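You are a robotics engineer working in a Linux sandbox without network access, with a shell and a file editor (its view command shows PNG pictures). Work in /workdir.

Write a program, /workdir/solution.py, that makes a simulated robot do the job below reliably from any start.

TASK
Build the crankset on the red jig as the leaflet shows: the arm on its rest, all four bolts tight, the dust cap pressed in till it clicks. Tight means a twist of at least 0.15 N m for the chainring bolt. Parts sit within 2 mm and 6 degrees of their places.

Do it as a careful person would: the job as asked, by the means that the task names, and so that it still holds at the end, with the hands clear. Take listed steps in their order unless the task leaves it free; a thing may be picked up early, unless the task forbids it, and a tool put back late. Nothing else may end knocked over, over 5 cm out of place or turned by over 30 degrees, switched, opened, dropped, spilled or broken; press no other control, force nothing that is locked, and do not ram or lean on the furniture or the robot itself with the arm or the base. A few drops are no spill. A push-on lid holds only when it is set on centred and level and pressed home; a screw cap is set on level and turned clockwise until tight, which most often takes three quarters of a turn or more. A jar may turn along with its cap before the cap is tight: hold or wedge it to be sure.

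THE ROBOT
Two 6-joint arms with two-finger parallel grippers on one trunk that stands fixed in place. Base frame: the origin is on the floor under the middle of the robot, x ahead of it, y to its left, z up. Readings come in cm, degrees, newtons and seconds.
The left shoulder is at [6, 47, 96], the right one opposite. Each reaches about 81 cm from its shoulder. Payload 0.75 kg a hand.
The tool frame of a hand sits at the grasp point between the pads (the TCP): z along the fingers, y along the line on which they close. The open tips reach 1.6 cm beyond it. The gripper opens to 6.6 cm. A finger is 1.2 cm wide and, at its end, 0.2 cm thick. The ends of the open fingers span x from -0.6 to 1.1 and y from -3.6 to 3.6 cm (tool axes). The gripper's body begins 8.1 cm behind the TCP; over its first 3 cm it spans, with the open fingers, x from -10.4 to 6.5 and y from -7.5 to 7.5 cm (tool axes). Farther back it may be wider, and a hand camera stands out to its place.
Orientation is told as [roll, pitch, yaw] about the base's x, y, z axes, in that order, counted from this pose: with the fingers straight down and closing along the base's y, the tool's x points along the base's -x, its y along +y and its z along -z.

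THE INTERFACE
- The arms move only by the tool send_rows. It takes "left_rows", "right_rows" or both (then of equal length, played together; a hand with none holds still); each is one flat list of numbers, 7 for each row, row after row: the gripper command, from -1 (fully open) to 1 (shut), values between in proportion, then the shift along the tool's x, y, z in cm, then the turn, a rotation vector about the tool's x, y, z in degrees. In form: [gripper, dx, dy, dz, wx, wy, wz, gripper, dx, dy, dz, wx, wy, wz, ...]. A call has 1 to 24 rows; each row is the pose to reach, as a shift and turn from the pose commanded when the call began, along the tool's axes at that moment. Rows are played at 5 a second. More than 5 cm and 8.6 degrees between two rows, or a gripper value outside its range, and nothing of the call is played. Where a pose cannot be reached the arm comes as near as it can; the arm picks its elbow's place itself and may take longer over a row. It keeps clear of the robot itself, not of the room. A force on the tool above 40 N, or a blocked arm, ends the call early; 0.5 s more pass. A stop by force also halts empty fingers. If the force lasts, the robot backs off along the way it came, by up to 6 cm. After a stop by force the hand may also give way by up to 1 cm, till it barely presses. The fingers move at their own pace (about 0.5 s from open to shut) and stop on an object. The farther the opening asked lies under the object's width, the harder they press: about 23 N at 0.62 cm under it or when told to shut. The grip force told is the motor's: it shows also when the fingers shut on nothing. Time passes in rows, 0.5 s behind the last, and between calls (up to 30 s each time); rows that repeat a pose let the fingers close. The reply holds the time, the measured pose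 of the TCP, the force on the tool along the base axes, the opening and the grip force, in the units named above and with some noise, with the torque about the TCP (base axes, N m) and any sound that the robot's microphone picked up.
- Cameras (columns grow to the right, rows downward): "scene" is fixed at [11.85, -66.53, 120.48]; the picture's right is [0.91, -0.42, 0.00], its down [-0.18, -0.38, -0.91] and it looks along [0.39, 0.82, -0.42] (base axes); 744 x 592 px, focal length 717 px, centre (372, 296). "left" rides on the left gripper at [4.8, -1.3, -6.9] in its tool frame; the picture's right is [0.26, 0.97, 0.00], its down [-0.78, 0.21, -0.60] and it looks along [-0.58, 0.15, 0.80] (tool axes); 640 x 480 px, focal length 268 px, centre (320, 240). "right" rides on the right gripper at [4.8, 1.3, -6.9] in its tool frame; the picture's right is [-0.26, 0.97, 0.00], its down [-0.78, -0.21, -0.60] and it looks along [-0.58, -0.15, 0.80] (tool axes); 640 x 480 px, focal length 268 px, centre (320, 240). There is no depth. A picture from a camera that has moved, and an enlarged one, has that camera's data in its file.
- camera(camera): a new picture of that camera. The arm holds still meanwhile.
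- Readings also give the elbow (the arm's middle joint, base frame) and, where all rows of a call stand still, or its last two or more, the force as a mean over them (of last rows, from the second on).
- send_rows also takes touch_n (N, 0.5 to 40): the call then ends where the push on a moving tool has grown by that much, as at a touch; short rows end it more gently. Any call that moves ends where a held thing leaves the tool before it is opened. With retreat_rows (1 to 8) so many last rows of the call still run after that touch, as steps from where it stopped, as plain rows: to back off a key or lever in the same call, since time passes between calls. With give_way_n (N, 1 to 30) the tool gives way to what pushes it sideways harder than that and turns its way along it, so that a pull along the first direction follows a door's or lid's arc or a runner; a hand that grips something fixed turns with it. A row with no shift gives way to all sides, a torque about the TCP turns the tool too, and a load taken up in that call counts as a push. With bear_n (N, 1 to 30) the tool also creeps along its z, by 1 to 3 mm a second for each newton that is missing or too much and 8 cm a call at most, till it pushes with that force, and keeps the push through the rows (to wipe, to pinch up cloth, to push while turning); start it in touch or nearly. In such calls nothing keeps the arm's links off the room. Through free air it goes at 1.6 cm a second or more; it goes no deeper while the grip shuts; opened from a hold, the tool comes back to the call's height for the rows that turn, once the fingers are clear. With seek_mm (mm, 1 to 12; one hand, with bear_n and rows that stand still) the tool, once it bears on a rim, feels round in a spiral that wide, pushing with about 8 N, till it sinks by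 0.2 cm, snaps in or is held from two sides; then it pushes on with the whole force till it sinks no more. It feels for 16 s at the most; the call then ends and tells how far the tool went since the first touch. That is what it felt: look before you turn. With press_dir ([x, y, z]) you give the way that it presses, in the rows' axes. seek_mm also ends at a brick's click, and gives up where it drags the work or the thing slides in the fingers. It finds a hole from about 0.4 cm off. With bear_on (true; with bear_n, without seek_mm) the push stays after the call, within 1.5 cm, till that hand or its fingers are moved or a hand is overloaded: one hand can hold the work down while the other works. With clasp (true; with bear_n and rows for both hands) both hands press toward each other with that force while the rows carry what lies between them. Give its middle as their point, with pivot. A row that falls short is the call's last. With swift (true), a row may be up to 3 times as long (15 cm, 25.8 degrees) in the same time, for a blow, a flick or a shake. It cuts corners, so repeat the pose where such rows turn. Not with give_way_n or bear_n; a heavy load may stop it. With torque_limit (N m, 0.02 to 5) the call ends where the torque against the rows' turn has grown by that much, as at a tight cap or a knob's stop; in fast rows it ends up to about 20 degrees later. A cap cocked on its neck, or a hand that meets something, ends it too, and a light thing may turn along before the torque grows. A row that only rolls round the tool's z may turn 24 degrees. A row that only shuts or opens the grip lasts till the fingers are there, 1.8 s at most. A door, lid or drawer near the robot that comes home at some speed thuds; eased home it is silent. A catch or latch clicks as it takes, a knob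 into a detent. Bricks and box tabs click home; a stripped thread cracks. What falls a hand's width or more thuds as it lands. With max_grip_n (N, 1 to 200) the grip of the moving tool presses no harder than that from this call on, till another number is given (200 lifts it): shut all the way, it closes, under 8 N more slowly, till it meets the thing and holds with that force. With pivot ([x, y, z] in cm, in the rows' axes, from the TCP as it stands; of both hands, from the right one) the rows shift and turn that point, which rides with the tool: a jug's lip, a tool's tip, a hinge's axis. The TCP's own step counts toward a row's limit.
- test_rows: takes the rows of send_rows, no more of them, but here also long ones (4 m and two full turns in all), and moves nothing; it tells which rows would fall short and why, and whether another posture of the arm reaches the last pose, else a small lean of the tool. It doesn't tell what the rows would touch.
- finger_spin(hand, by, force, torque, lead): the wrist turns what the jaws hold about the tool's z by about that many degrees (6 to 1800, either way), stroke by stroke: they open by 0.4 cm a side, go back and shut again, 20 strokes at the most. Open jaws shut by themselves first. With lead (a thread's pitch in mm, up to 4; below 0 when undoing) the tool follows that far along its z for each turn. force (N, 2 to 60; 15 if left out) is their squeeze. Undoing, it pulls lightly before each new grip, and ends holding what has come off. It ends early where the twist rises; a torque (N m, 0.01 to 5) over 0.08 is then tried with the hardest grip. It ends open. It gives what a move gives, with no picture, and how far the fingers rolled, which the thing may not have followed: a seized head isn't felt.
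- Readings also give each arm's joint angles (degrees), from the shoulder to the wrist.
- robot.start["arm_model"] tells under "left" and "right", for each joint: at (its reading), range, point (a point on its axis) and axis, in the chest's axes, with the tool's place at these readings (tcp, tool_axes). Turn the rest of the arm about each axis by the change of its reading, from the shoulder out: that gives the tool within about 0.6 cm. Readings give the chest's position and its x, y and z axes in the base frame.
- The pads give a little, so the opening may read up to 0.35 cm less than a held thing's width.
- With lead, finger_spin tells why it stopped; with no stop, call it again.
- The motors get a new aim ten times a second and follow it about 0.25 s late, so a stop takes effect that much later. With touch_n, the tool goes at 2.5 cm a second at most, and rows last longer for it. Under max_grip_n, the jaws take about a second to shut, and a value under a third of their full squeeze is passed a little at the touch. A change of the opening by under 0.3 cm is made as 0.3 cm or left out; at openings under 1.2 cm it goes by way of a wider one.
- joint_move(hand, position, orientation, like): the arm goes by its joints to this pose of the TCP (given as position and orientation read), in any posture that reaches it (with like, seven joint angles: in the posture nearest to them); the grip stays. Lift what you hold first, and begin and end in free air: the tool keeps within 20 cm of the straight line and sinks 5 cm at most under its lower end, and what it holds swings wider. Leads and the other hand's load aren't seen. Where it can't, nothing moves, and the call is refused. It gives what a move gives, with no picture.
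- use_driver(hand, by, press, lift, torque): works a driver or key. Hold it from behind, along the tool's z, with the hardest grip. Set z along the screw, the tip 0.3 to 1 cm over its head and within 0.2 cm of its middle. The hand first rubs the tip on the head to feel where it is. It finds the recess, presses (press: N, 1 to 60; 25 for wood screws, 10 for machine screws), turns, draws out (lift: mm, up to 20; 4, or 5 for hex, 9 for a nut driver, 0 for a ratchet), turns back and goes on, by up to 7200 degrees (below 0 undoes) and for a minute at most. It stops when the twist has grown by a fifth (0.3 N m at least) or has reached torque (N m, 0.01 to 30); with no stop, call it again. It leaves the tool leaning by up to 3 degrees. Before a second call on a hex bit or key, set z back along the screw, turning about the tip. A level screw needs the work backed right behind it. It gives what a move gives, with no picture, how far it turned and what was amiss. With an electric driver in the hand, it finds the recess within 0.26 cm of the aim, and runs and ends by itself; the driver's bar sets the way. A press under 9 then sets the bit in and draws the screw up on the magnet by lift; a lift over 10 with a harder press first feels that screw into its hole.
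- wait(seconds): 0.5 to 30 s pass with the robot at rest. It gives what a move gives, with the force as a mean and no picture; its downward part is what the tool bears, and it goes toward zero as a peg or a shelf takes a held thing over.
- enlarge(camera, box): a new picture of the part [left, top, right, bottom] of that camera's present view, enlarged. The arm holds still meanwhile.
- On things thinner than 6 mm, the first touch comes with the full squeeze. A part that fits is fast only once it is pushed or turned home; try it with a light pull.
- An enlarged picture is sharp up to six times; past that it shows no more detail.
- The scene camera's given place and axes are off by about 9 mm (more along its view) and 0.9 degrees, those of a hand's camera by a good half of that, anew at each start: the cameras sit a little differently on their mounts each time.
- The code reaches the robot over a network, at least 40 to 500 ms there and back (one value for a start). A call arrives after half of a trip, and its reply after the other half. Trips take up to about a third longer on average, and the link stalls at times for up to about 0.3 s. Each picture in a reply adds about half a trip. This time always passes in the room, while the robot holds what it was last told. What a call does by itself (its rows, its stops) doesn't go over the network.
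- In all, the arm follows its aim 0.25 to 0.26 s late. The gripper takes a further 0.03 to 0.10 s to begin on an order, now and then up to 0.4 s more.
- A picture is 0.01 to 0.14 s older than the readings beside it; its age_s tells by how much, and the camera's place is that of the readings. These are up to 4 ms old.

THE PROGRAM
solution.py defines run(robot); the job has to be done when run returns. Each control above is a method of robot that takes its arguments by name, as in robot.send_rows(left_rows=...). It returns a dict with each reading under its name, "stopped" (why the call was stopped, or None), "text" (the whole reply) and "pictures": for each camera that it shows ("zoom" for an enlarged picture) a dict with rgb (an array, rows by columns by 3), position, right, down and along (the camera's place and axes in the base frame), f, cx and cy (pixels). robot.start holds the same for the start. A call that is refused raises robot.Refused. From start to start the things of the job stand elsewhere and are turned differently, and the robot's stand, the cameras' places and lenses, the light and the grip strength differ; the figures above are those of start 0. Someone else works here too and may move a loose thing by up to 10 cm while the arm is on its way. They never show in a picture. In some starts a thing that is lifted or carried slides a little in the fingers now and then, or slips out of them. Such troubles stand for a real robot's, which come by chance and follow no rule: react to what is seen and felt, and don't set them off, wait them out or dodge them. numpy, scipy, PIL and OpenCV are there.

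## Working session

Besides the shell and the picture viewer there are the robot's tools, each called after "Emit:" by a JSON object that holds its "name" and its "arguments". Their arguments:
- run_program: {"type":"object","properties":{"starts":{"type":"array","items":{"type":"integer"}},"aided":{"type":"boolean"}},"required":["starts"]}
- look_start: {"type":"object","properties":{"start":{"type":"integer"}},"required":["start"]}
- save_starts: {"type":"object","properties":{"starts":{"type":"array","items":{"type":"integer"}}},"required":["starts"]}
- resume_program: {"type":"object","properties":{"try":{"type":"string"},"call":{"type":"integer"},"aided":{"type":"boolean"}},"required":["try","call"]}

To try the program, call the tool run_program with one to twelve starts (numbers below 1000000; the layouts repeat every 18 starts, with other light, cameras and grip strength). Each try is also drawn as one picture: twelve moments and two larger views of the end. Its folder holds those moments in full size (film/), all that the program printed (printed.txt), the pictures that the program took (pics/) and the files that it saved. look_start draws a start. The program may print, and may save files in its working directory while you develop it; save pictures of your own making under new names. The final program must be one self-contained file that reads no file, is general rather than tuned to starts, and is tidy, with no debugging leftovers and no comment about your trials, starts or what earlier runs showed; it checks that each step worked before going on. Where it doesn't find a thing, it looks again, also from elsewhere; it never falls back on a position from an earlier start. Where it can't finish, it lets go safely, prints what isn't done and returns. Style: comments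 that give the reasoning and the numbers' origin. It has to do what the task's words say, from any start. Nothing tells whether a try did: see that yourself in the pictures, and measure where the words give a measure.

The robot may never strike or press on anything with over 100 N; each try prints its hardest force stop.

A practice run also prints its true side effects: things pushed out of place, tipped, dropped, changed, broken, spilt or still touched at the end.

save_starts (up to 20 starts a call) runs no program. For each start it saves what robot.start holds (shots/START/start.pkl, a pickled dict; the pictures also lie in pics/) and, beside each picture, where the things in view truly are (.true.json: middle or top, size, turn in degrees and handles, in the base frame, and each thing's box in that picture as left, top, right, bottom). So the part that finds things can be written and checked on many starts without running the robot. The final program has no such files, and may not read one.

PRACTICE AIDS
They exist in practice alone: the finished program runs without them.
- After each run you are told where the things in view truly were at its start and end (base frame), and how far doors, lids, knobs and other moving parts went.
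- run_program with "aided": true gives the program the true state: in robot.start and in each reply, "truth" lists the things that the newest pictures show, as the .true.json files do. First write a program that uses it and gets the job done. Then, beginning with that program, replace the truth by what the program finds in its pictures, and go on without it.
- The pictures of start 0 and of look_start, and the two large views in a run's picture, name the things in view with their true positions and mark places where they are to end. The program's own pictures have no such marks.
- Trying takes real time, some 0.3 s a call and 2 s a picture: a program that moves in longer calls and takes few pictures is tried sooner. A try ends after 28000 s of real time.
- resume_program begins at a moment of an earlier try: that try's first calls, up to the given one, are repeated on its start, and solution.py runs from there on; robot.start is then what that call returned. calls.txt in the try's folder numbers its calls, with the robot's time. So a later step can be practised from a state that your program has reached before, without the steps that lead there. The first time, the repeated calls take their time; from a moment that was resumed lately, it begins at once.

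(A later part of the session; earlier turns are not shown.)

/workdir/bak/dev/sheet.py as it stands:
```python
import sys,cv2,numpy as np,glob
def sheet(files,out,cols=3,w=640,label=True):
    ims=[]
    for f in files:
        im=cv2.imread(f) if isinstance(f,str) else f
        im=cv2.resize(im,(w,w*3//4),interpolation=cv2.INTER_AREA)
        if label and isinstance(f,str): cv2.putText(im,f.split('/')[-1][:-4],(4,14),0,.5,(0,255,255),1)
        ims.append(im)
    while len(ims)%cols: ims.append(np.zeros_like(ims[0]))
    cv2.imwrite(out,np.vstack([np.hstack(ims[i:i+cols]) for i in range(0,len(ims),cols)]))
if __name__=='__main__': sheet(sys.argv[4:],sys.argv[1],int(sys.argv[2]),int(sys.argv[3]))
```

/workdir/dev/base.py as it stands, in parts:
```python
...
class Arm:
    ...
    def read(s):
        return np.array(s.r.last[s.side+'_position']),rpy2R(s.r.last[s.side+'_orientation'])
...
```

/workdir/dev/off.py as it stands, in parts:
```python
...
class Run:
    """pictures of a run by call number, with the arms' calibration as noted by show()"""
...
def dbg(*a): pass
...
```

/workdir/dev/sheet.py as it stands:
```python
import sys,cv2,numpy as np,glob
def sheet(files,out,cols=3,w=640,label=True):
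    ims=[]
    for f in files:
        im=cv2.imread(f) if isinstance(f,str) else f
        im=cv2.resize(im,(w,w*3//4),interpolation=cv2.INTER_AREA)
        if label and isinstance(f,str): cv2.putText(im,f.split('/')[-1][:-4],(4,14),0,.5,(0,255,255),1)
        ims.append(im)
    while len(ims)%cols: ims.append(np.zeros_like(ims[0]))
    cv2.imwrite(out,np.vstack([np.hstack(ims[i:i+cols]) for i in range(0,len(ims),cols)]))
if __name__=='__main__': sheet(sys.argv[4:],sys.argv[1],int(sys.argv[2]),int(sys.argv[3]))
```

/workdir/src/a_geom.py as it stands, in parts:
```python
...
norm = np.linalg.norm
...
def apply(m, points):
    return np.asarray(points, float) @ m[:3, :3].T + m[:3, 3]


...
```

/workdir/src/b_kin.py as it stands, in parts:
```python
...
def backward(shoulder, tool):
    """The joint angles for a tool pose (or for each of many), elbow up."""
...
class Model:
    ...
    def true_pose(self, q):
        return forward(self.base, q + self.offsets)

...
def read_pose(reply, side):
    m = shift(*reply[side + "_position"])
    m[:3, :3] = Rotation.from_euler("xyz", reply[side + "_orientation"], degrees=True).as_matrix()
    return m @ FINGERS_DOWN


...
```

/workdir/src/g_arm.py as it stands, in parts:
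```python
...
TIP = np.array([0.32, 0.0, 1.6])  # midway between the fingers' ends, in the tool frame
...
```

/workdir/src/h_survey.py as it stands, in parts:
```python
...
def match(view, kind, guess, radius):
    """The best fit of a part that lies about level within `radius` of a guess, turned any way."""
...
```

Emit:
{"name": "run_program", "arguments": {"starts": [38,42,48,51], "aided": true}}

```text
start 38: the program ran to its end; ended at 986 s after 659 calls; force stops 0; side effects: none; picture: runs/033_start38/film.png
truly, at the start (base frame, cm): small chainring middle [52.4, 44.4, 77.0], turned -85.0 degrees; large chainring middle [50.8, 62.7, 77.0], turned -85.0 degrees; crank middle [57.5, -7.3, 77.8], turned -92.0 degrees; sleeve nut middle [55.0, -29.5, 74.6], turned -21.0 degrees; chainring spacer middle [49.2, -8.7, 76.9], turned -92.0 degrees; sleeve nut middle [42.1, -29.3, 74.8], turned -89.0 degrees; chainring spacer middle [49.1, -12.7, 76.9], turned -92.0 degrees; sleeve nut middle [39.4, 11.9, 74.8], turned -114.0 degrees; chainring spacer middle [49.0, -16.7, 76.9], turned -92.0 degrees; sleeve nut middle [38.6, -9.4, 74.8], turned 44.0 degrees; chainring spacer middle [48.9, -20.7, 76.9], turned -92.0 degrees; dust cap middle [44.1, 11.3, 74.6], turned -58.0 degrees; chainring bolt middle [45.4, 3.4, 76.9], turned -92.0 degrees; chainring bolt middle [45.3, -0.6, 76.9], turned -92.0 degrees; chainring bolt middle [49.6, 3.2, 76.9], turned -92.0 degrees; chainring bolt middle [49.5, -0.8, 76.9], turned -92.0 degrees
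truly, at the end (base frame, cm): small chainring middle [58.0, 26.4, 78.4], turned -90.0 degrees; large chainring middle [50.8, 62.7, 77.0], turned -85.0 degrees; crank middle [57.5, -7.3, 77.8], turned -92.0 degrees; sleeve nut middle [54.3, 30.1, 78.8], turned -30.0 degrees; chainring spacer middle [61.7, 22.7, 78.8], turned -54.0 degrees; sleeve nut middle [54.3, 22.7, 78.8], turned -90.0 degrees; chainring spacer middle [61.7, 30.1, 78.8], turned -35.0 degrees; sleeve nut middle [61.7, 22.7, 78.8], turned -90.0 degrees; chainring spacer middle [54.4, 22.7, 78.8], turned -35.0 degrees; sleeve nut middle [61.7, 30.1, 78.8], turned 90.0 degrees; chainring spacer middle [48.9, -20.8, 76.9], turned -88.0 degrees; dust cap middle [44.1, 11.3, 74.6], turned -58.0 degrees; chainring bolt middle [45.4, 3.3, 76.9], turned -91.0 degrees; chainring bolt middle [45.3, -0.7, 76.9], turned -91.0 degrees; chainring bolt middle [49.6, 3.2, 76.9], turned -91.0 degrees; chainring bolt middle [49.5, -0.8, 76.9], turned -91.0 degrees
Trying again: the right arm stopped: stopped in row 3 (right hand): the held thing left the tool; the commanded pose is now the measured one.
Trying again: the spacer is not where it was.
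GIVE UP at spacer 4 the spacer is nowhere to be seen

start 42: the program ran to its end; ended at 291 s after 189 calls; force stops 5, the hardest at 42 N; side effects: none; picture: runs/033_start42/film.png
truly, at the start (base frame, cm): small chainring middle [45.7, 25.2, 77.0], turned -101.0 degrees; large chainring middle [49.2, 43.3, 77.0], turned -101.0 degrees; crank middle [47.1, -27.8, 77.8], turned -90.0 degrees; sleeve nut middle [30.3, -29.5, 74.8], turned -56.0 degrees; chainring spacer middle [38.9, -29.5, 76.9], turned -90.0 degrees; sleeve nut middle [29.1, -12.0, 74.8], turned 3.0 degrees; chainring spacer middle [38.9, -33.5, 76.9], turned -90.0 degrees; sleeve nut middle [30.4, -45.4, 74.6], turned 4.0 degrees; chainring spacer middle [38.9, -37.5, 76.9], turned -90.0 degrees; sleeve nut middle [35.2, -50.5, 74.8], turned -139.0 degrees; chainring spacer middle [38.9, -41.5, 76.9], turned -90.0 degrees; dust cap middle [33.9, -33.6, 76.3], turned -98.0 degrees; chainring bolt middle [34.7, -17.5, 76.9], turned -90.0 degrees; chainring bolt middle [34.7, -21.5, 76.9], turned -90.0 degrees; chainring bolt middle [38.9, -17.5, 76.9], turned -90.0 degrees; chainring bolt middle [38.9, -21.5, 76.9], turned -90.0 degrees
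truly, at the end (base frame, cm): small chainring middle [45.7, 25.2, 77.0], turned -101.0 degrees; large chainring middle [49.2, 43.3, 77.0], turned -101.0 degrees; crank middle [47.1, -27.8, 77.8], turned -90.0 degrees; sleeve nut middle [48.6, 12.5, 78.8], turned 30.0 degrees; chainring spacer middle [38.9, -29.5, 76.9], turned -90.0 degrees; sleeve nut middle [48.6, 5.2, 78.8], turned 30.0 degrees; chainring spacer middle [38.9, -33.5, 76.9], turned -90.0 degrees; sleeve nut middle [56.4, -46.8, 74.8], turned 90.0 degrees; chainring spacer middle [38.9, -37.5, 76.9], turned -90.0 degrees; sleeve nut middle [35.2, -50.5, 74.8], turned -139.0 degrees; chainring spacer middle [38.9, -41.5, 76.9], turned -90.0 degrees; dust cap middle [33.9, -33.6, 76.3], turned -98.0 degrees; chainring bolt middle [34.7, -17.5, 76.9], turned -90.0 degrees; chainring bolt middle [34.7, -21.5, 76.9], turned -90.0 degrees; chainring bolt middle [38.9, -17.5, 76.9], turned -90.0 degrees; chainring bolt middle [38.9, -21.5, 76.9], turned -90.0 degrees
Trying again: the right arm stopped: stopped in row 5 (right hand): the force on the tool passed its limit at 40 N (the readings are from after the stop); the commanded pose is now the measured one.
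Trying again: the right arm stopped: stopped in row 1 (right hand): the force on the tool passed its limit at 40 N (the readings are from after the stop); the commanded pose is now the measured one.
Trying again: the right arm stopped: stopped in row 4 (right hand): the force on the tool passed its limit at 42 N (the readings are from after the stop); the commanded pose is now the measured one.
Trying again: the right arm stopped: stopped in row 5 (right hand): the force on the tool passed its limit at 40 N (the readings are from after the stop); the commanded pose is now the measured one.
GIVE UP at sleeve nut 3 the right arm stopped: stopped in row 5 (right hand): the force on the tool passed its limit at 40 N (the readings are from after the stop); the commanded pose is now the measured one

start 48: the program ran to its end; ended at 1789 s after 810 calls; force stops 0; side effects: none; picture: runs/033_start48/film.png
truly, at the start (base frame, cm): small chainring middle [42.9, 27.6, 77.0], turned -92.0 degrees; large chainring middle [43.5, 46.0, 77.0], turned -92.0 degrees; crank middle [47.1, -27.8, 77.8], turned -90.0 degrees; sleeve nut middle [30.2, -34.1, 74.8], turned 118.0 degrees; chainring spacer middle [38.9, -29.5, 76.9], turned -90.0 degrees; sleeve nut middle [28.2, -28.4, 74.8], turned -151.0 degrees; chainring spacer middle [38.9, -33.5, 76.9], turned -90.0 degrees; sleeve nut middle [44.8, -50.2, 74.6], turned -175.0 degrees; chainring spacer middle [38.9, -37.5, 76.9], turned -90.0 degrees; sleeve nut middle [29.5, -48.9, 74.8], turned 77.0 degrees; chainring spacer middle [38.9, -41.5, 76.9], turned -90.0 degrees; dust cap middle [29.1, -40.9, 74.6], turned 117.0 degrees; chainring bolt middle [34.7, -17.5, 76.9], turned -90.0 degrees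; chainring bolt middle [34.7, -21.5, 76.9], turned -90.0 degrees; chainring bolt middle [38.9, -17.5, 76.9], turned -90.0 degrees; chainring bolt middle [38.9, -21.5, 76.9], turned -90.0 degrees
truly, at the end (base frame, cm): small chainring middle [45.1, 9.3, 78.4], turned -91.0 degrees; large chainring middle [45.1, 9.3, 79.1], turned -91.0 degrees; crank middle [44.9, 2.5, 80.6], turned -91.0 degrees; sleeve nut middle [41.5, 13.0, 78.8], turned -151.0 degrees; sleeve nut middle [41.3, 5.7, 78.8], turned 149.0 degrees; dust cap middle [29.1, -40.9, 74.6], turned 117.0 degrees; chainring bolt middle [48.7, 5.6, 79.6], turned -62.0 degrees; chainring bolt middle [39.2, 7.4, 79.6], turned 157.0 degrees; chainring bolt middle [48.8, 12.9, 79.6], turned -61.0 degrees; chainring bolt middle [38.9, -21.5, 76.9], turned -90.0 degrees; t-handle hex key middle [48.0, -45.0, 81.6], turned -90.0 degrees; chainring board middle [43.3, 37.5, 75.4], turned -92.0 degrees; crank board middle [42.5, -31.5, 77.1], turned -90.0 degrees; blue plug middle [55.5, -57.1, 74.6], turned 0.0 degrees; blue lead middle [57.6, -47.6, 74.3]; blue plug middle [59.5, -57.1, 74.6], turned 0.0 degrees
Trying again: the sleeve nut is not where it was.
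Trying again: the left arm stopped: stopped in row 3 (left hand): the held thing left the tool; the commanded pose is now the measured one.
Trying again: the bolt has not stayed in its place.
GIVE UP at bolt 3 the bolt is nowhere to be seen

start 51: the program ran to its end; ended at 1652 s after 716 calls; force stops 0; side effects: crk bolt3 is still touched; picture: runs/033_start51/film.png
truly, at the start (base frame, cm): small chainring middle [53.3, 43.0, 77.0], turned -83.0 degrees; large chainring middle [50.9, 61.2, 77.0], turned -83.0 degrees; crank middle [57.1, -12.8, 77.8], turned -90.0 degrees; sleeve nut middle [45.8, 14.5, 74.8], turned -20.0 degrees; chainring spacer middle [48.9, -14.5, 76.9], turned -90.0 degrees; sleeve nut middle [52.5, -34.3, 74.8], turned -179.0 degrees; chainring spacer middle [48.9, -18.5, 76.9], turned -90.0 degrees; sleeve nut middle [42.3, -36.1, 74.8], turned -161.0 degrees; chainring spacer middle [48.9, -22.5, 76.9], turned -90.0 degrees; sleeve nut middle [44.6, -16.4, 76.5], turned 124.0 degrees; chainring spacer middle [48.9, -26.5, 76.9], turned -90.0 degrees; dust cap middle [39.7, -15.3, 74.6], turned 128.0 degrees; chainring bolt middle [44.7, -2.5, 76.9], turned -90.0 degrees; chainring bolt middle [44.7, -6.5, 76.9], turned -90.0 degrees; chainring bolt middle [48.9, -2.5, 76.9], turned -90.0 degrees; chainring bolt middle [48.9, -6.5, 76.9], turned -90.0 degrees
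truly, at the end (base frame, cm): small chainring middle [58.1, 21.4, 78.6], turned -90.0 degrees; large chainring middle [58.0, 21.3, 79.2], turned -90.0 degrees; crank middle [58.0, 14.6, 80.7], turned -90.0 degrees; sleeve nut middle [54.4, 25.1, 78.9], turned -153.0 degrees; sleeve nut middle [54.4, 17.7, 78.9], turned -153.0 degrees; dust cap middle [39.7, -15.3, 74.6], turned 128.0 degrees; chainring bolt middle [61.7, 17.7, 79.8], turned -82.0 degrees; chainring bolt middle [54.3, 17.7, 79.6], turned -91.0 degrees; chainring bolt middle [61.8, 25.0, 79.8], turned -128.0 degrees; chainring bolt middle [54.4, 25.1, 79.7], turned -127.0 degrees; crank jig middle [58.0, 15.0, 77.2], turned -90.0 degrees; chainring board middle [52.0, 52.8, 75.4], turned -83.0 degrees; crankset leaflet middle [90.5, 17.4, 87.3], turned -101.0 degrees; t-handle hex key middle [58.0, -30.1, 81.6], turned -90.0 degrees; crank board middle [52.4, -16.6, 77.1], turned -90.0 degrees; blue plug middle [65.5, -42.1, 74.6], turned 0.0 degrees
Trying again: the sleeve nut is not where it was.
Trying again: the left arm stopped: stopped in row 5 (left hand): the held thing left the tool; the commanded pose is now the measured one.
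Trying again: the spacer is not in the fingers.
Trying again: the place for the bolt is not where it was.
Trying again: a bolt's head is not to be seen.
Trying again: a bolt's head is not to be seen.
Trying again: a bolt's head is not to be seen.
Trying again: a bolt has not gone all the way down.
Trying again: a bolt's head is not to be seen.
SKIP running down bolt 2 the left arm stopped: stopped in row 3 (left hand): the held thing left the tool; the commanded pose is now the measured one
"solution.py", line 2463, in run_down
    if wring():
       ~~~~~^^
  File "solution.py", line 2451, in wring
    seated = wrap(before - recess() - 20, 60) + 20 < 0.4 * (first - middle)
                           ~~~~~~^^
  File "solution.py", line 2440, in recess
    return yaw_of(self.see_head(arm.zoom(ball(apply(seat, BOLT_LENGTH * UP), 1.2)), seat))
                  ~~~~~~~~~~~~~^^^^^^^^^^^^^^^^^^^^^^^^^^^^^^^^^^^^^^^^^^^^^^^^^^^^^^^^^^
  File "solution.py", line 2012, in see_head
    dbg("  head", found.share, max(scores), found.pose[:3, 3] - bolt[:3, 3], "phase", yaw_of(found.pose) % 60)  # DEV
    ~~~^^^^^^^^^^^^^^^^^^^^^^^^^^^^^^^^^^^^^^^^^^^^^^^^^^^^^^^^^^^^^^^^^^^^^^^^^^^^^^^^^^^^^^^^^^^^^^^^^^^^^^^
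  File "solution.py", line 2629, in dbg
    if time.time()-T0>LIMIT*60: raise Late('wall time')
                                ^^^^^^^^^^^^^^^^^^^^^^^
<run_path>.Late: wall time
```

```bash
cd /workdir; for s in 38 42 48 51; do echo "--- $s"; grep -E "==|MISHAP|GIVE|SKIP" runs/033_start$s/dbg.txt | cut -c1-90 | awk '{printf "%s | ", $0}' | sed 's/== //g; s/MISHAP //g' | cut -c1-1900; echo; done
```

```text
--- 38
[0 0 0m] 0 finding the jig and the crank board | [21 38 1m] 1 finding the sleeve nuts and the dust cap | [39 65 2m] 2 finding the chainrings | [44 78 2m] 3 drawing the jig within reach | [44 78 2m] 4 sleeve nut 1 | [57 100 2m] 5 sleeve nut 2 | [70 124 3m] 6 sleeve nut 3 | [98 182 4m] 7 sleeve nut 4 | [138 276 7m] 8 small chainring | [152 297 7m] 9 spacer 1 | [184 360 9m] 10 spacer 2 | [215 424 11m] 11 spacer 3 | [244 482 12m] 12 spacer 4 | [254 505 13m] the right arm stopped: stopped in row 3 (right hand): the held thing  | [428 711 19m] the spacer is not where it was | [651 966 28m] GIVE UP the spacer is nowhere to be seen | 

--- 42
[0 0 0m] 0 finding the jig and the crank board | [21 33 1m] 1 finding the sleeve nuts and the dust cap | [36 50 1m] 2 finding the chainrings | [41 59 2m] 3 drawing the jig within reach | [64 84 2m] 4 sleeve nut 1 | [76 100 3m] 5 sleeve nut 2 | [112 157 4m] 6 sleeve nut 3 | [141 225 6m] the right arm stopped: stopped in row 5 (right hand): the force on the | [152 240 6m] the right arm stopped: stopped in row 1 (right hand): the force on the | [163 254 7m] the right arm stopped: stopped in row 4 (right hand): the force on the | [173 268 7m] the right arm stopped: stopped in row 5 (right hand): the force on the | [183 282 7m] GIVE UP the right arm stopped: stopped in row 5 (right hand): the force on th | 

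--- 48
[0 0 0m] 0 finding the jig and the crank board | [21 42 1m] 1 finding the sleeve nuts and the dust cap | [41 76 2m] 2 finding the chainrings | [46 89 2m] 3 drawing the jig within reach | [70 126 3m] 4 sleeve nut 1 | [73 135 3m] the sleeve nut is not where it was | [110 204 5m] 5 sleeve nut 2 | [138 265 6m] 6 sleeve nut 3 | [173 337 8m] 7 sleeve nut 4 | [203 412 10m] 8 small chainring | [220 443 11m] 9 spacer 1 | [249 504 12m] 10 spacer 2 | [281 572 14m] 11 spacer 3 | [314 642 16m] 12 spacer 4 | [345 712 18m] 13 large chainring | [353 728 19m] the left arm stopped: stopped in row 3 (left hand): the held thing le | [375 765 20m] 14 crank | [408 838 22m] 15 bolt 1 | [440 906 26m] 16 running down bolt 1 | [472 1007 37m] 17 bolt 2 | [503 1073 40m] 18 running down bolt 2 | [525 1148 44m] 19 bolt 3 | [556 1216 46m] the bolt has not stayed in its place | [802 1756 64m] GIVE UP the bolt is nowhere to be seen | 

--- 51
[0 0 0m] 0 finding the jig and the crank board | [21 39 1m] 1 finding the sleeve nuts and the dust cap | [42 66 2m] 2 finding the chainrings | [47 81 2m] 3 drawing the jig within reach | [47 81 2m] 4 sleeve nut 1 | [62 108 3m] 5 sleeve nut 2 | [65 118 3m] the sleeve nut is not where it was | [103 186 4m] 6 sleeve nut 3 | [132 245 6m] 7 sleeve nut 4 | [159 304 7m] 8 small chainring | [167 318 8m] the left arm stopped: stopped in row 5 (left hand): the held thing lef | [189 352 9m] 9 spacer 1 | [219 412 10m] 10 spacer 2 | [246 468 12m] 11 spacer 3 | [255 488 12m] the spacer is not in the fingers | [288 548 14m] 12 spacer 4 | [319 609 16m] 13 large chainring | [336 638 17m] 14 crank | [378 729 21m] 15 bolt 1 | [385 743 21m] the place for the bolt is not where it was | [411 788 24m] 16 running down bolt 1 | [433 879 40m] a bolt's head is not to be seen | [467 988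 50m] 17 bolt 2 | [484 1018 51m] 18 running down bolt 2 | [509 1100 58m] a bolt's head is not to be seen | [532 1177 67m] a bolt's head is not to be seen | [563 1268 76m] a bolt has not gone all the way down | [588 1348 82m] a bolt's head is not to be seen | [599 1366 83m] SKIP the left arm stopped: stopped in row 3 (left hand): the held thing lef | [599 1366 83m] 19 bolt 3 | [621 1400 85m] 20 running down bolt 3 | [666 1519 93m] 21 bolt 4 | [699 1584 96m] 22 running down bolt 4 | 
```

```bash
cd /workdir && sed -n '/spacer 4/,$p' runs/033_start38/dbg.txt | cut -c1-130 | head -50
```

```text
[244 482 12m] == 12 spacer 4
[244 482 12m]   way 4.404 right (array([39., -1., 74.]), np.float64(0.0))
[245 488 12m]   plan right 0.269 lean 10
[247 492 12m]   sight spacer 0.969 [ 0.15 -0.09  0.21  0.03  0.    0.  ]
[247 492 12m]   plan right 0.255 lean 10
[249 496 12m]      tap [0.86 0.12 1.06] 0.142
[250 498 12m]      tap [ 0.3  -0.15  0.92] -0.149
[251 500 12m]      tap [-1.04 -0.05  1.22] 0.051
[252 502 13m]      tap [-1.12  0.09 -0.82] 0.049
[253 503 13m]   gripped [-0.1  -0.05 -0.08  0.05] width 1.43 21.1
[254 505 13m] MISHAP the right arm stopped: stopped in row 3 (right hand): the held thing left the tool; the commanded pose is now
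[262 513 13m]   speck spacer True 0.094 96 [ 42.76 -26.    75.7 ]
[267 519 13m]   speck spacer True 0.156 96 [ 35.89 -18.5   74.01]
[268 519 13m]   speck spacer True 0.146 96 [ 42.37 -26.08  75.75]
[271 524 13m]   speck spacer True 0.083 96 [ 42.85 -25.9   75.7 ]
[272 524 13m]   speck spacer True 0.177 96 [ 36.06 -21.58  73.96]
[273 524 13m]   speck spacer True 0.125 96 [ 35.44 -17.86  74.03]
[276 531 13m]   speck spacer True 0.083 96 [ 42.74 -26.23  74.  ]
[279 536 13m]   speck spacer True 0.177 96 [53.42 14.64 75.2 ]
[280 536 13m]   speck spacer True 0.094 96 [53.26 13.09 75.25]
[281 536 13m]   speck spacer True 0.156 96 [52.23  8.22 74.  ]
[282 536 13m]   speck spacer True 0.294 51 [35.97 -3.38 74.  ]
[283 536 13m]   speck spacer True 0.115 96 [53.48 17.53 75.09]
[284 536 13m]   speck spacer True 0.146 96 [43.79  4.41 75.65]
[285 536 14m]   speck spacer True 0.188 96 [64.47  8.5  73.97]
[288 545 14m]   speck spacer True 0.146 96 [ 33.94 -13.48  73.99]
[289 545 14m]   speck spacer True 0.177 96 [ 66.02 -46.23  73.95]
[290 545 14m]   speck spacer True 0.104 96 [ 42.46 -25.97  75.7 ]
[291 545 14m]   speck spacer True 0.219 96 [ 65.46 -38.26  74.11]
[292 545 14m]   speck spacer True 0.125 96 [ 35.94 -13.47  73.98]
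[293 545 14m]   speck spacer True 0.39 41 [ 32.76 -16.62  74.02]
[296 553 14m]   speck spacer True 0.135 96 [53.67 14.51 75.19]
[297 553 14m]   speck spacer True 0.115 96 [52.46 12.66 75.16]
[298 553 14m]   speck spacer True 0.125 96 [53.48 18.2  75.16]
[299 553 14m]   speck spacer True 0.146 96 [53.49 17.22 75.13]
[300 553 14m]   speck spacer True 0.229 96 [52.2   8.19 73.99]
[301 553 14m]   speck spacer True 0.184 76 [43.07  4.52 75.69]
[302 553 14m]   speck spacer True 0.188 96 [36.06 19.66 74.04]
[305 563 14m]   speck spacer True 0.198 96 [ 65.52 -46.3   73.96]
[306 563 14m]   speck spacer True 0.198 96 [ 69.41 -38.3   74.  ]
[307 563 14m]   speck spacer True 0.188 96 [ 65.4  -38.31  74.  ]
[308 563 14m]   speck spacer True 0.167 96 [ 61.44 -26.62  73.98]
[309 563 14m]   speck spacer True 0.198 96 [ 65.2  -36.93  74.05]
[312 571 14m]   speck spacer True 0.146 96 [53.45 14.63 75.24]
[313 571 14m]   speck spacer True 0.104 96 [53.59 17.6  75.15]
[314 571 14m]   speck spacer True 0.135 96 [53.47 16.69 75.17]
[315 571 14m]   speck spacer True 0.104 96 [53.14 13.23 75.16]
[316 571 15m]   speck spacer True 0.125 96 [52.64  8.22 75.16]
[317 571 15m]   speck spacer True 0.156 96 [63.04  7.77 75.15]
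[318 571 15m]   speck spacer True 0.177 96 [75.05  8.64 74.01]
```

```bash
cd /workdir && sed -n '/sleeve nut 3/,$p' runs/033_start42/dbg.txt | grep -v " tap " | cut -c1-150 | head -34; echo; sed -n '/== 19 bolt 3/,$p' runs/033_start48/dbg.txt | cut -c1-150 | head -48
```

```text
[112 157 4m] == 6 sleeve nut 3
[112 157 4m]   stand up [np.float64(inf), np.float64(inf), np.float64(inf), np.float64(10.5)] [ 35.23 -11.13  74.  ]
[113 166 4m]   plan right 2.058 lean 0
[115 169 4m]   sight sleeve nut 0.834 [-0.04 -0.04  0.1   0.01  0.02 -0.53]
[115 169 4m]   plan right 2.062 lean 0
[118 173 4m]   gripped [ 0.15  0.07  0.14 -0.01] width 0.87 31.2
[121 179 5m]   load 0.822 [ 0.02  0.   -0.05  0.6   2.25 -1.45]
[122 182 5m]   down 0.007 0.207 [5.6, 7.5, -4.4]
[124 184 5m]   stand up [np.float64(7.1), np.float64(13.0), np.float64(5.9), np.float64(8.7)] [ 57.   -46.42  74.94]
[124 184 5m]   plan right 4.6 lean 30
[127 196 5m]   sight sleeve nut 0.708 [ 0.11 -0.02  0.18  0.01  0.02 -0.9 ]
[127 196 5m]   plan right 4.592 lean 30
[129 200 5m]   gripped [-0.04 -0.13  0.1  -0.1 ] width 0.87 31.2
[133 209 5m]   load 0.848 [-0.03  0.01 -0.04 -0.07  0.23  0.18]
[134 211 5m]   down 0.126 0.207 [3.3, 0.1, -1.9]
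[136 214 5m]   way 3.365 right (array([33., -1., 74.]), np.float64(0.0))
[136 214 5m]   plan right 0.802 lean 0
[138 220 6m]   sight sleeve nut 0.82 [-0.28 -0.29  0.15 -0.03 -0.03 29.86]
[138 220 6m]   plan right 1.43 lean 0
[141 225 6m] MISHAP the right arm stopped: stopped in row 5 (right hand): the force on the tool passed its limit at 40 N (the readings are from after 
[146 230 6m]   way 3.992 right (array([33., -1., 74.]), np.float64(0.0))
[146 230 6m]   plan right 1.43 lean 0
[148 234 6m]   sight sleeve nut 0.779 [-0.01  0.01  0.13 -0.   -0.    0.42]
[148 234 6m]   plan right 1.487 lean 0
[152 240 6m] MISHAP the right arm stopped: stopped in row 1 (right hand): the force on the tool passed its limit at 40 N (the readings are from after 
[157 244 6m]   way 4.049 right (array([33., -1., 74.]), np.float64(0.0))
[157 244 6m]   plan right 1.487 lean 0
[159 248 6m]   sight sleeve nut 0.779 [-0.   -0.02  0.16 -0.    0.01 -0.11]
[159 248 6m]   plan right 1.535 lean 0
[163 254 7m] MISHAP the right arm stopped: stopped in row 4 (right hand): the force on the tool passed its limit at 42 N (the readings are from after 
[168 259 7m]   way 4.097 right (array([33., -1., 74.]), np.float64(0.0))
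[168 259 7m]   plan right 1.535 lean 0
[170 264 7m]   sight sleeve nut 0.835 [-0.    0.    0.11  0.01 -0.   -0.14]
[170 264 7m]   plan right 1.501 lean 0

[525 1148 44m] == 19 bolt 3
[525 1148 44m]   way 2.733 right (array([31., -1., 74.]), np.float64(0.0))
[526 1155 44m]   plan right 0.002 lean 0
[528 1159 44m]   sight bolt 0.625 [ 0.16 -0.03  0.15 -0.02 -0.03 -0.  ]
[528 1159 44m]   plan right 0.002 lean 0
[530 1163 44m]      tap [ 0.81 -0.27  1.27] 0.234
[531 1165 45m]   gripped [0.08 0.03 0.13 0.23] width 1.19 28.0
[534 1170 45m]   load 0.835 [ 0.01  0.   -0.07 -0.55  0.14  0.  ]
[535 1174 45m]   down 0.018 0.3 [2.9, 4.6, -0.5]
[538 1181 45m]   plan left 0.231 lean 5
[540 1186 45m]   sight bolt 0.868 [-0.06  0.04  0.09  0.01 -0.07  0.  ]
[540 1186 45m]   plan left 0.231 lean 5
[542 1190 45m]      tap [-2.03  0.46  0.9 ] -0.096
[543 1192 45m]      tap [-0.04 -0.6  -1.47] -0.091
[544 1194 45m]      tap [1.32 0.08 0.7 ] 0.011
[545 1196 45m]   gripped [ 0.07 -0.11  0.07  0.01] width 1.19 28.0
[548 1202 46m]   load 0.807 [-0.01 -0.01  0.02 -0.29 -0.71 -0.  ]
[548 1202 46m]   mark 0.507 [ 0.01  0.11 -0.11 -0.01  0.    0.05] tilt 0.784
[549 1205 46m]      tap [-1.26 -0.76 -2.09] -0.061
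[550 1207 46m]      tap [-1.15  0.59 -0.05] -0.039
[550 1207 46m]   ledge -0.215
[551 1209 46m]      tap [-0.36  0.92  0.37] 0.147
[552 1211 46m]      tap [-0.07  0.23  2.52] 0.122
[556 1216 46m]   sight bolt 0.288 [-0.63 -0.31 -0.1   0.    0.01 -0.  ]
[556 1216 46m] MISHAP the bolt has not stayed in its place
[563 1226 47m]   jig 0.57 [ 0.05 -0.    5.22  0.05 -0.01 -0.21]
[566 1229 47m]   speck bolt False 0.218 75 [39.55  0.33 75.2 ]
[567 1229 47m]   speck bolt True 0.147 95 [39.47 -2.61 75.16]
[571 1242 47m]   speck bolt False 0.214 90 [39.22  0.91 75.16]
[572 1242 47m]   speck bolt False 0.214 89 [39.97 -2.   75.19]
[573 1242 47m]   speck bolt False 0.227 74 [40.    0.97 75.17]
[577 1257 48m]   speck bolt False 0.199 83 [39.6  -0.19 75.12]
[578 1257 48m]   speck bolt True 0.17 106 [39.89 -1.92 75.15]
[585 1280 48m]   speck bolt True 0.152 112 [39.13 -1.02 75.2 ]
[586 1280 48m]   speck bolt True 0.079 114 [39.72 -3.8  75.14]
[587 1280 48m]   speck bolt True 0.192 104 [39.2  15.12 73.93]
[591 1296 49m]   speck bolt False 0.244 84 [39.66  1.12 75.17]
[592 1296 49m]   speck bolt False 0.123 89 [39.63 -2.11 75.13]
[593 1296 49m]   speck bolt True 0.123 106 [39.29 -3.96 75.15]
[597 1310 49m]   speck bolt False 0.221 90 [39.55  0.26 75.19]
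[598 1310 49m]   speck bolt False 0.183 89 [39.87 -2.06 75.1 ]
[602 1324 49m]   speck bolt False 0.17 79 [39.83  1.18 75.14]
[603 1324 49m]   speck bolt False 0.168 90 [39.67 -1.25 75.15]
[604 1324 49m]   speck bolt False 0.245 90 [39.13  0.77 75.16]
[608 1339 50m]   speck bolt True 0.136 110 [39.99 -1.09 75.15]
[609 1339 50m]   speck bolt False 0.225 90 [39.28 -3.3  75.19]
[613 1352 50m]   speck bolt False 0.23 89 [40.11  1.1  75.17]
[614 1352 50m]   speck bolt False 0.227 90 [39.95 -2.11 75.11]
```

```bash
cd /workdir && ls runs/033_start48/v05[45]*.jpg && rm -f /tmp/a.png && python3 dev/sheet.py /tmp/a.png 3 1500 runs/033_start48/v0548_mark.jpg runs/033_start48/v0556_sight.jpg runs/033_start48/v0563_jig.jpg
```

```text
runs/033_start48/v0540_sight.jpg
runs/033_start48/v0548_load.jpg
runs/033_start48/v0548_mark.jpg
runs/033_start48/v0556_sight.jpg
```

View /tmp/a.png

```text
read_image /tmp/a.png failed: ret.returncode=1, ret.stderr=b'convert: the picture is 4500x1125 pixels; each side may be at most 4096\n'
```

```bash
cd /workdir && rm -f /tmp/a.png && python3 dev/sheet.py /tmp/a.png 3 520 runs/033_start48/v0548_mark.jpg runs/033_start48/v0556_sight.jpg runs/033_start48/v0563_jig.jpg
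```

```text
(no output)
```

View /tmp/a.png

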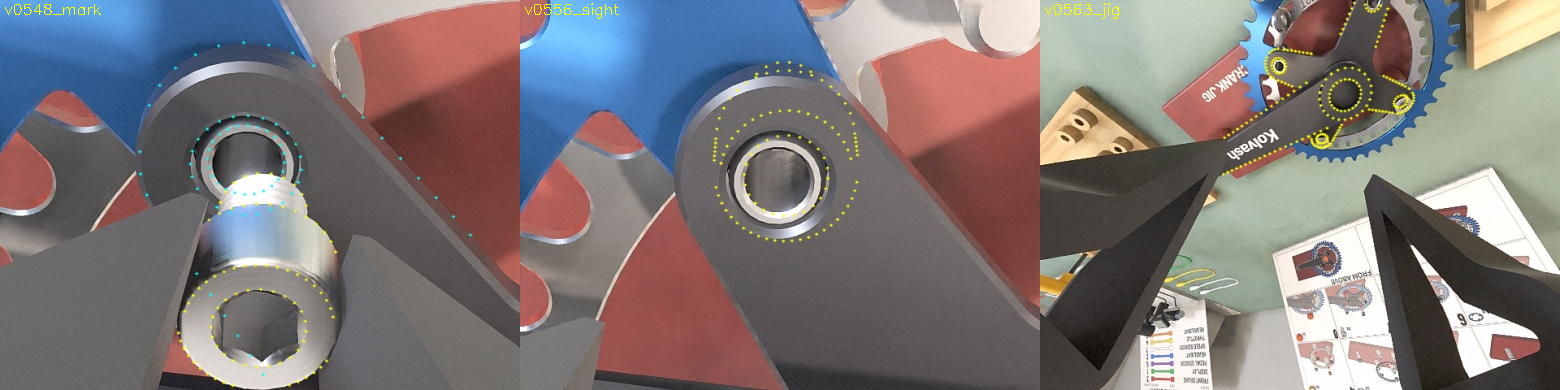

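```bash
cd /workdir && cat > dev/t1.py <<'EOF'
exec(open('dev/off.py').read())
def trace(d,a,b,name,side='left'):
    R=Run(d); arm=R.arms[side]
    for i in range(a,b+1):
        n,k,r=R.log[i]
        if side+'_position' not in r: print(i,n); continue
        q=backward(arm.shoulder,read_pose(r,side)); tip=apply(arm.true_pose(q),TIP)
        T=[t for t in r.get('truth') or () if t['name']==name]
        t=min(T,key=lambda t:norm(np.array(t['centre'])-tip)) if T else None
        print(i,n[:4],'%.0f'%r['time'],tip,'w',r[side+'_width'],'F',r[side+'_contact_force'],t and (t['centre'],t['yaw'],t['tilt']),r.get('heard') or '')
    return R
if __name__=='__main__': trace(sys.argv[1],int(sys.argv[2]),int(sys.argv[3]),sys.argv[4],*sys.argv[5:])
EOF
python3 dev/t1.py 033_start48 547 556 'chainring bolt'; grep -n "== 1[57]" -A400 runs/033_start48/dbg.txt | grep -B3 -A3 ledge | cut -c1-110 | head -20
```

```text
547 send 1202 [40.57  6.03 81.76] w 1.19 F [0.5, -0.1, 3.2] ([41.3, 5.8, 81.3], -17.0, 0) 
548 enlarge
549 send 1205 [40.26  5.36 81.15] w 1.19 F [0.0, 1.3, 9.4] ([41.0, 5.2, 80.7], -17.0, 2) 
550 send 1207 [40.16  5.28 81.16] w 1.19 F [-4.4, 5.0, 7.3] ([40.9, 5.1, 80.7], -17.0, 2) 
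551 send 1209 [40.61  5.8  81.  ] w 1.19 F [-1.2, 1.8, 5.5] ([41.3, 5.6, 80.5], -17.0, 1) 
552 send 1211 [40.64  5.86 80.78] w 1.19 F [-4.9, 5.3, 5.2] ([41.4, 5.7, 80.3], -18.0, 1) 
553 send 1212 [40.67  5.8  81.04] w 1.19 F [-7.4, 10.2, -0.1] ([41.4, 5.6, 80.6], -18.0, 0) 
554 send 1214 [40.74  5.73 81.1 ] w 2.51 F [-6.3, 8.2, 0.0] ([39.2, 7.4, 79.6], 157.0, 180) 
555 send 1216 [40.75  5.67 84.14] w 2.51 F [2.4, -2.8, -6.2] ([39.2, 7.4, 79.6], 157.0, 180) 
556 enlarge
313-[432 893 24m]   mark 0.571 [ 0.05 -0.05 -0.03  0.03 -0.01  0.12] tilt 7.912
314-[434 898 24m]      tap [-0.6  -0.11 -1.01] 0.087
315-[435 900 25m]      tap [-0.5  -0.19 -0.09] -0.117
316-[435 900 25m]   ledge -0.11
317-[436 902 25m]      tap [-0.05  0.51  2.62] -0.347
318-[440 906 26m]   sight bolt 0.896 [ 0.   -0.09  0.16  0.   -0.03 -0.  ]
319-[440 906 26m] == 16 running down bolt 1
--
345-[494 1058 39m]   mark 0.574 [-0.01 -0.07 -0.12  0.03  0.01 -0.13] tilt 1.072
346-[496 1062 39m]      tap [-2.33  0.78 -1.87] 0.106
347-[497 1064 39m]      tap [0.85 0.23 0.21] -0.276
348-[497 1064 39m]   ledge -0.166
349-[498 1066 39m]      tap [-0.04 -1.4  -0.41] 0.029
350-[499 1068 39m]      tap [-0.41  0.32  2.03] -0.151
351-[503 1073 40m]   sight bolt 0.877 [-0.   -0.04  0.12 -0.01 -0.03 -0.  ]
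--
376-[548 1202 46m]   mark 0.507 [ 0.01  0.11 -0.11 -0.01  0.    0.05] tilt 0.784
377-[549 1205 46m]      tap [-1.26 -0.76 -2.09] -0.061
378-[550 1207 46m]      tap [-1.15  0.59 -0.05] -0.039
379-[550 1207 46m]   ledge -0.215
```

```bash
cd /workdir && cat > dev/t2.py <<'EOF'
exec(open('dev/off.py').read())
import re
for d in ('029_start46','029_start47','033_start48','033_start51'):
    R=Run(d); arm=R.arms['left']
    for l in open(f'runs/{d}/dbg.txt'):
        m=re.match(r'\[(\d+) .*== \d+ running',l) or re.match(r'\[(\d+) .*bolt has not stayed',l)
        if not m: continue
        c=int(m[1]); row=[]
        for i in range(c-4,c):
            r=R.log[i][2]; q=backward(arm.shoulder,read_pose(r,'left')); tip=apply(arm.true_pose(q),TIP)
            t=min([t for t in r['truth'] if t['name']=='chainring bolt'],key=lambda t:norm(np.array(t['centre'])-tip))
            if i==c-4: t0=tip
            row.append('%s z%.1f t%d'%((tip-t0).round(2) if i<c-1 else '',t['centre'][2],t['tilt']))
        print(d[-2:],c,' | '.join(row))
EOF
python3 dev/t2.py; echo; sed -n '/== 15 bolt 1/,$p' runs/033_start51/dbg.txt | grep -v " tap " | cut -c1-165 | head -75
```

```text
46 423 [0. 0. 0.] z80.3 t1 | [ 0.01 -0.01  0.2 ] z80.5 t1 | [ 0.05 -0.05  0.22] z80.3 t0 |  z80.3 t0
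46 517 [0. 0. 0.] z80.3 t0 | [-0.01  0.    0.01] z80.3 t0 | [0.02 0.02 0.01] z80.3 t0 |  z80.3 t0
46 642 [0. 0. 0.] z80.3 t0 | [-0.02  0.01  0.04] z80.4 t0 | [-0.    0.01  0.11] z80.3 t0 |  z80.3 t0
46 769 [0. 0. 0.] z80.3 t1 | [ 0.01 -0.01  0.01] z80.3 t1 | [ 0.02 -0.06  0.02] z80.3 t0 |  z80.3 t0
47 361 [0. 0. 0.] z80.3 t1 | [-0.   -0.01 -0.01] z80.3 t1 | [-0.   -0.   -0.01] z80.3 t0 |  z80.3 t0
47 472 [0. 0. 0.] z80.3 t0 | [-0.02  0.    0.02] z80.3 t0 | [-0.01 -0.02  0.03] z80.3 t0 |  z80.3 t0
47 594 [0. 0. 0.] z80.3 t1 | [ 0.01 -0.01 -0.01] z80.3 t1 | [-0.03 -0.04 -0.  ] z80.3 t0 |  z80.3 t0
47 705 [0. 0. 0.] z80.3 t1 | [ 0.   -0.01  0.  ] z80.3 t1 | [ 0.01 -0.02  0.01] z80.3 t0 |  z80.3 t0
48 440 [0. 0. 0.] z80.3 t0 | [ 0.08 -0.08  0.26] z80.6 t0 | [ 0.1  -0.12  0.27] z80.3 t0 |  z80.3 t0
48 503 [0. 0. 0.] z80.3 t2 | [-0.03  0.02 -0.01] z80.3 t1 | [-0.1   0.06 -0.11] z80.3 t0 |  z80.3 t0
48 556 [0. 0. 0.] z80.3 t1 | [ 0.03 -0.06  0.26] z80.6 t0 | [ 0.1  -0.13  0.32] z79.6 t180 |  z79.6 t180
51 411 [0. 0. 0.] z80.3 t1 | [0.01 0.   0.06] z80.4 t1 | [0.06 0.03 0.04] z80.3 t0 |  z80.3 t0
51 484 [0. 0. 0.] z80.3 t2 | [-0.   -0.01  0.01] z80.3 t2 | [-0.05 -0.12 -0.03] z80.3 t0 |  z80.3 t0
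51 621 [0. 0. 0.] z80.4 t1 | [-0.    0.01 -0.1 ] z80.3 t0 | [ 0.02 -0.   -0.09] z80.3 t1 |  z80.3 t1
51 699 [0. 0. 0.] z80.4 t2 | [-0.   -0.01 -0.01] z80.4 t2 | [ 0.02 -0.02  0.  ] z80.3 t0 |  z80.3 t0

[378 729 21m] == 15 bolt 1
[378 729 21m]   way 2.526 left False
[378 729 21m]   plan left 2.526 lean 25
[380 734 21m]   sight bolt 0.714 [ 0.13  0.26 -0.03  0.03 -0.03 -0.  ]
[380 734 21m]   plan left 2.552 lean 25
[382 737 21m]   gripped [ 0.1  -0.03 -0.09 -0.09] width 1.06 32.3
[385 743 21m]   load 0.787 [ 0.   -0.01  0.16  0.45  3.43 -0.  ]
[385 743 21m]   mark 0.13 [-0.08 -0.03  0.   -0.    0.01 -0.09] tilt 3.482
[385 743 21m] MISHAP the place for the bolt is not where it was
[389 752 22m]   load 0.75 [-0.01  0.    0.06 -0.54 -0.05  0.  ]
[390 755 22m]   down 0.047 0.0 [-0.6, 0.1, -2.1]
[396 764 22m]   jig 0.678 [-0.01  0.01  5.16 -0.03  0.06 -0.28]
[396 764 22m]   way 2.827 left False
[396 764 22m]   plan left 2.827 lean 20
[398 767 22m]   sight bolt 0.8 [-0.02 -0.09  0.03  0.02  0.03  0.  ]
[398 767 22m]   plan left 2.834 lean 20
[400 771 22m]   gripped [-0.04 -0.03  0.02  0.07] width 1.22 32.1
[403 777 22m]   load 0.723 [-0.01  0.01  0.08 -0.53 -1.18  0.  ]
[403 777 22m]   mark 0.294 [-0.07 -0.02 -0.03  0.03  0.02 -0.27] tilt 1.556
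[406 782 23m]   ledge -0.038
[411 788 24m]   sight bolt 0.764 [ 0.03 -0.08  0.11  0.08 -0.05  0.  ]
[411 788 24m] == 16 running down bolt 1
[411 788 24m]   strokes (np.float64(7.003217501899104), np.int64(20), np.int64(60), np.int64(20))
[413 790 24m]   head 0.765 [-0.08 -0.09  0.88  0.06 -0.03  0.  ]
[431 876 40m]   head 0.617 0.555 [0.12 0.09 0.11] phase 23.965
[433 879 40m] MISHAP a bolt's head is not to be seen
[440 888 41m]   jig 0.597 [ 0.02 -0.03  5.16 -0.02  0.06 -0.02]
[440 888 41m]   strokes (np.float64(6.985347370558657), np.int64(20), np.int64(60), np.int64(20))
[442 891 41m]   head 0.724 [-0.05 -0.05  0.24  0.03 -0.01  0.  ]
[460 977 49m]   head 0.664 0.597 [-0.   -0.02  0.11] phase 17.861
[462 980 49m]   head 0.58 0.549 [0.01 0.02 0.09] phase 2.712
[462 980 49m]   wring True 1.22 31.3 -0.267 -37.687 [(-87.0, 0, 78.7), (-32.0, 0, 78.0)]
[467 988 50m]   head 0.755 [ 0.    0.    0.14  0.05 -0.04  0.  ]
[467 988 50m] == 17 bolt 2
[467 988 50m]   way 2.44 left False
[467 988 50m]   plan left 2.44 lean 30
[469 992 50m]   sight bolt 0.64 [ 0.03  0.25 -0.05  0.05 -0.02 -0.  ]
[469 992 50m]   plan left 2.497 lean 30
[473 999 50m]   gripped [ 0.1  -0.09 -0.08  0.12] width 1.03 31.9
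[476 1006 50m]   load 0.716 [-0.04 -0.    0.07  0.16 -0.52  0.  ]
[476 1006 50m]   mark 0.471 [ 0.07 -0.05 -0.06  0.02 -0.05 -0.32] tilt 0.613
[478 1010 50m]   ledge -0.155
[484 1018 51m]   sight bolt 0.804 [-0.08 -0.03  0.14  0.03 -0.03 -0.  ]
[484 1018 51m] == 18 running down bolt 2
[484 1018 51m]   strokes (np.float64(3.0047429570535122), np.int64(20), np.int64(330), np.int64(260))
[486 1020 51m]   head 0.796 [-0.02  0.1   0.88 -0.03 -0.03 -0.  ]
[500 1084 56m]   head 0.403 0.207 [0.43 0.08 0.02] phase 43.61
[502 1087 57m]   head 0.557 0.473 [-0.05 -0.04  0.31] phase 59.712
[502 1087 57m]   wring False 1.22 32.0 0.029 -40.091 [(89.0, 1, 78.9), (29.0, 1, 78.0)]
[507 1097 58m]   head 0.397 0.174 [0.41 0.03 0.05] phase 5.04
[509 1100 58m] MISHAP a bolt's head is not to be seen
[516 1110 59m]   jig 0.565 [-0.02  0.05  5.2   0.04  0.05 -0.39]
[516 1110 59m]   strokes (np.float64(3.0111961952598314), np.int64(20), np.int64(330), np.int64(260))
[518 1113 59m]   head 0.622 [-0.14  0.17  0.59 -0.02 -0.04  0.  ]
[532 1177 67m] MISHAP a bolt's head is not to be seen
[539 1187 67m]   jig 0.54 [ 0.03  0.05  5.21  0.03  0.05 -0.34]
[539 1187 67m]   strokes (np.float64(3.0230446032790814), np.int64(20), np.int64(330), np.int64(260))
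[541 1190 67m]   head 0.694 [-0.13  0.12  0.38 -0.02 -0.04 -0.  ]
[555 1254 75m]   head 0.64 0.632 [ 0.08 -0.03  0.31] phase 38.154
[557 1257 75m]   head 0.477 0.376 [ 0.35 -0.1   0.08] phase 36.164
[557 1257 75m]   wring True 1.15 32.1 -0.063 -39.698 [(-113.0, 1, 78.9), (175.0, 2, 78.2)]
[563 1268 76m]   head 0.724 [ 0.01  0.01  0.38 -0.01 -0.04 -0.  ]
[563 1268 76m] MISHAP a bolt has not gone all the way down
[570 1278 77m]   jig 0.536 [ 0.02  0.    5.18  0.02  0.08 -0.03]
[570 1278 77m]   strokes (np.float64(3.0263470172581166), np.int64(20), np.int64(330), np.int64(260))
[572 1281 77m]   head 0.694 [-0.1   0.15  0.41 -0.01 -0.04 -0.  ]
[586 1345 82m]   head 0.36 0.273 [ 0.37 -0.01 -0.01] phase 20.735
[588 1348 82m] MISHAP a bolt's head is not to be seen
[595 1358 83m]   jig 0.562 [ 0.08 -0.01  5.21  0.04  0.06 -0.45]
[595 1358 83m]   strokes (np.float64(3.031331293970482), np.int64(20), np.int64(330), np.int64(260))
[597 1361 83m]   head 0.724 [-0.08  0.16  0.44 -0.02 -0.03  0.  ]
[599 1366 83m] SKIP the left arm stopped: stopped in row 3 (left hand): the held thing left the tool; the commanded pose is now the measured one
[599 1366 83m] == 19 bolt 3
[606 1375 83m]   jig 0.576 [-0.02  0.01  5.2   0.03  0.08  0.12]
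[606 1375 83m]   way 2.565 left False
```

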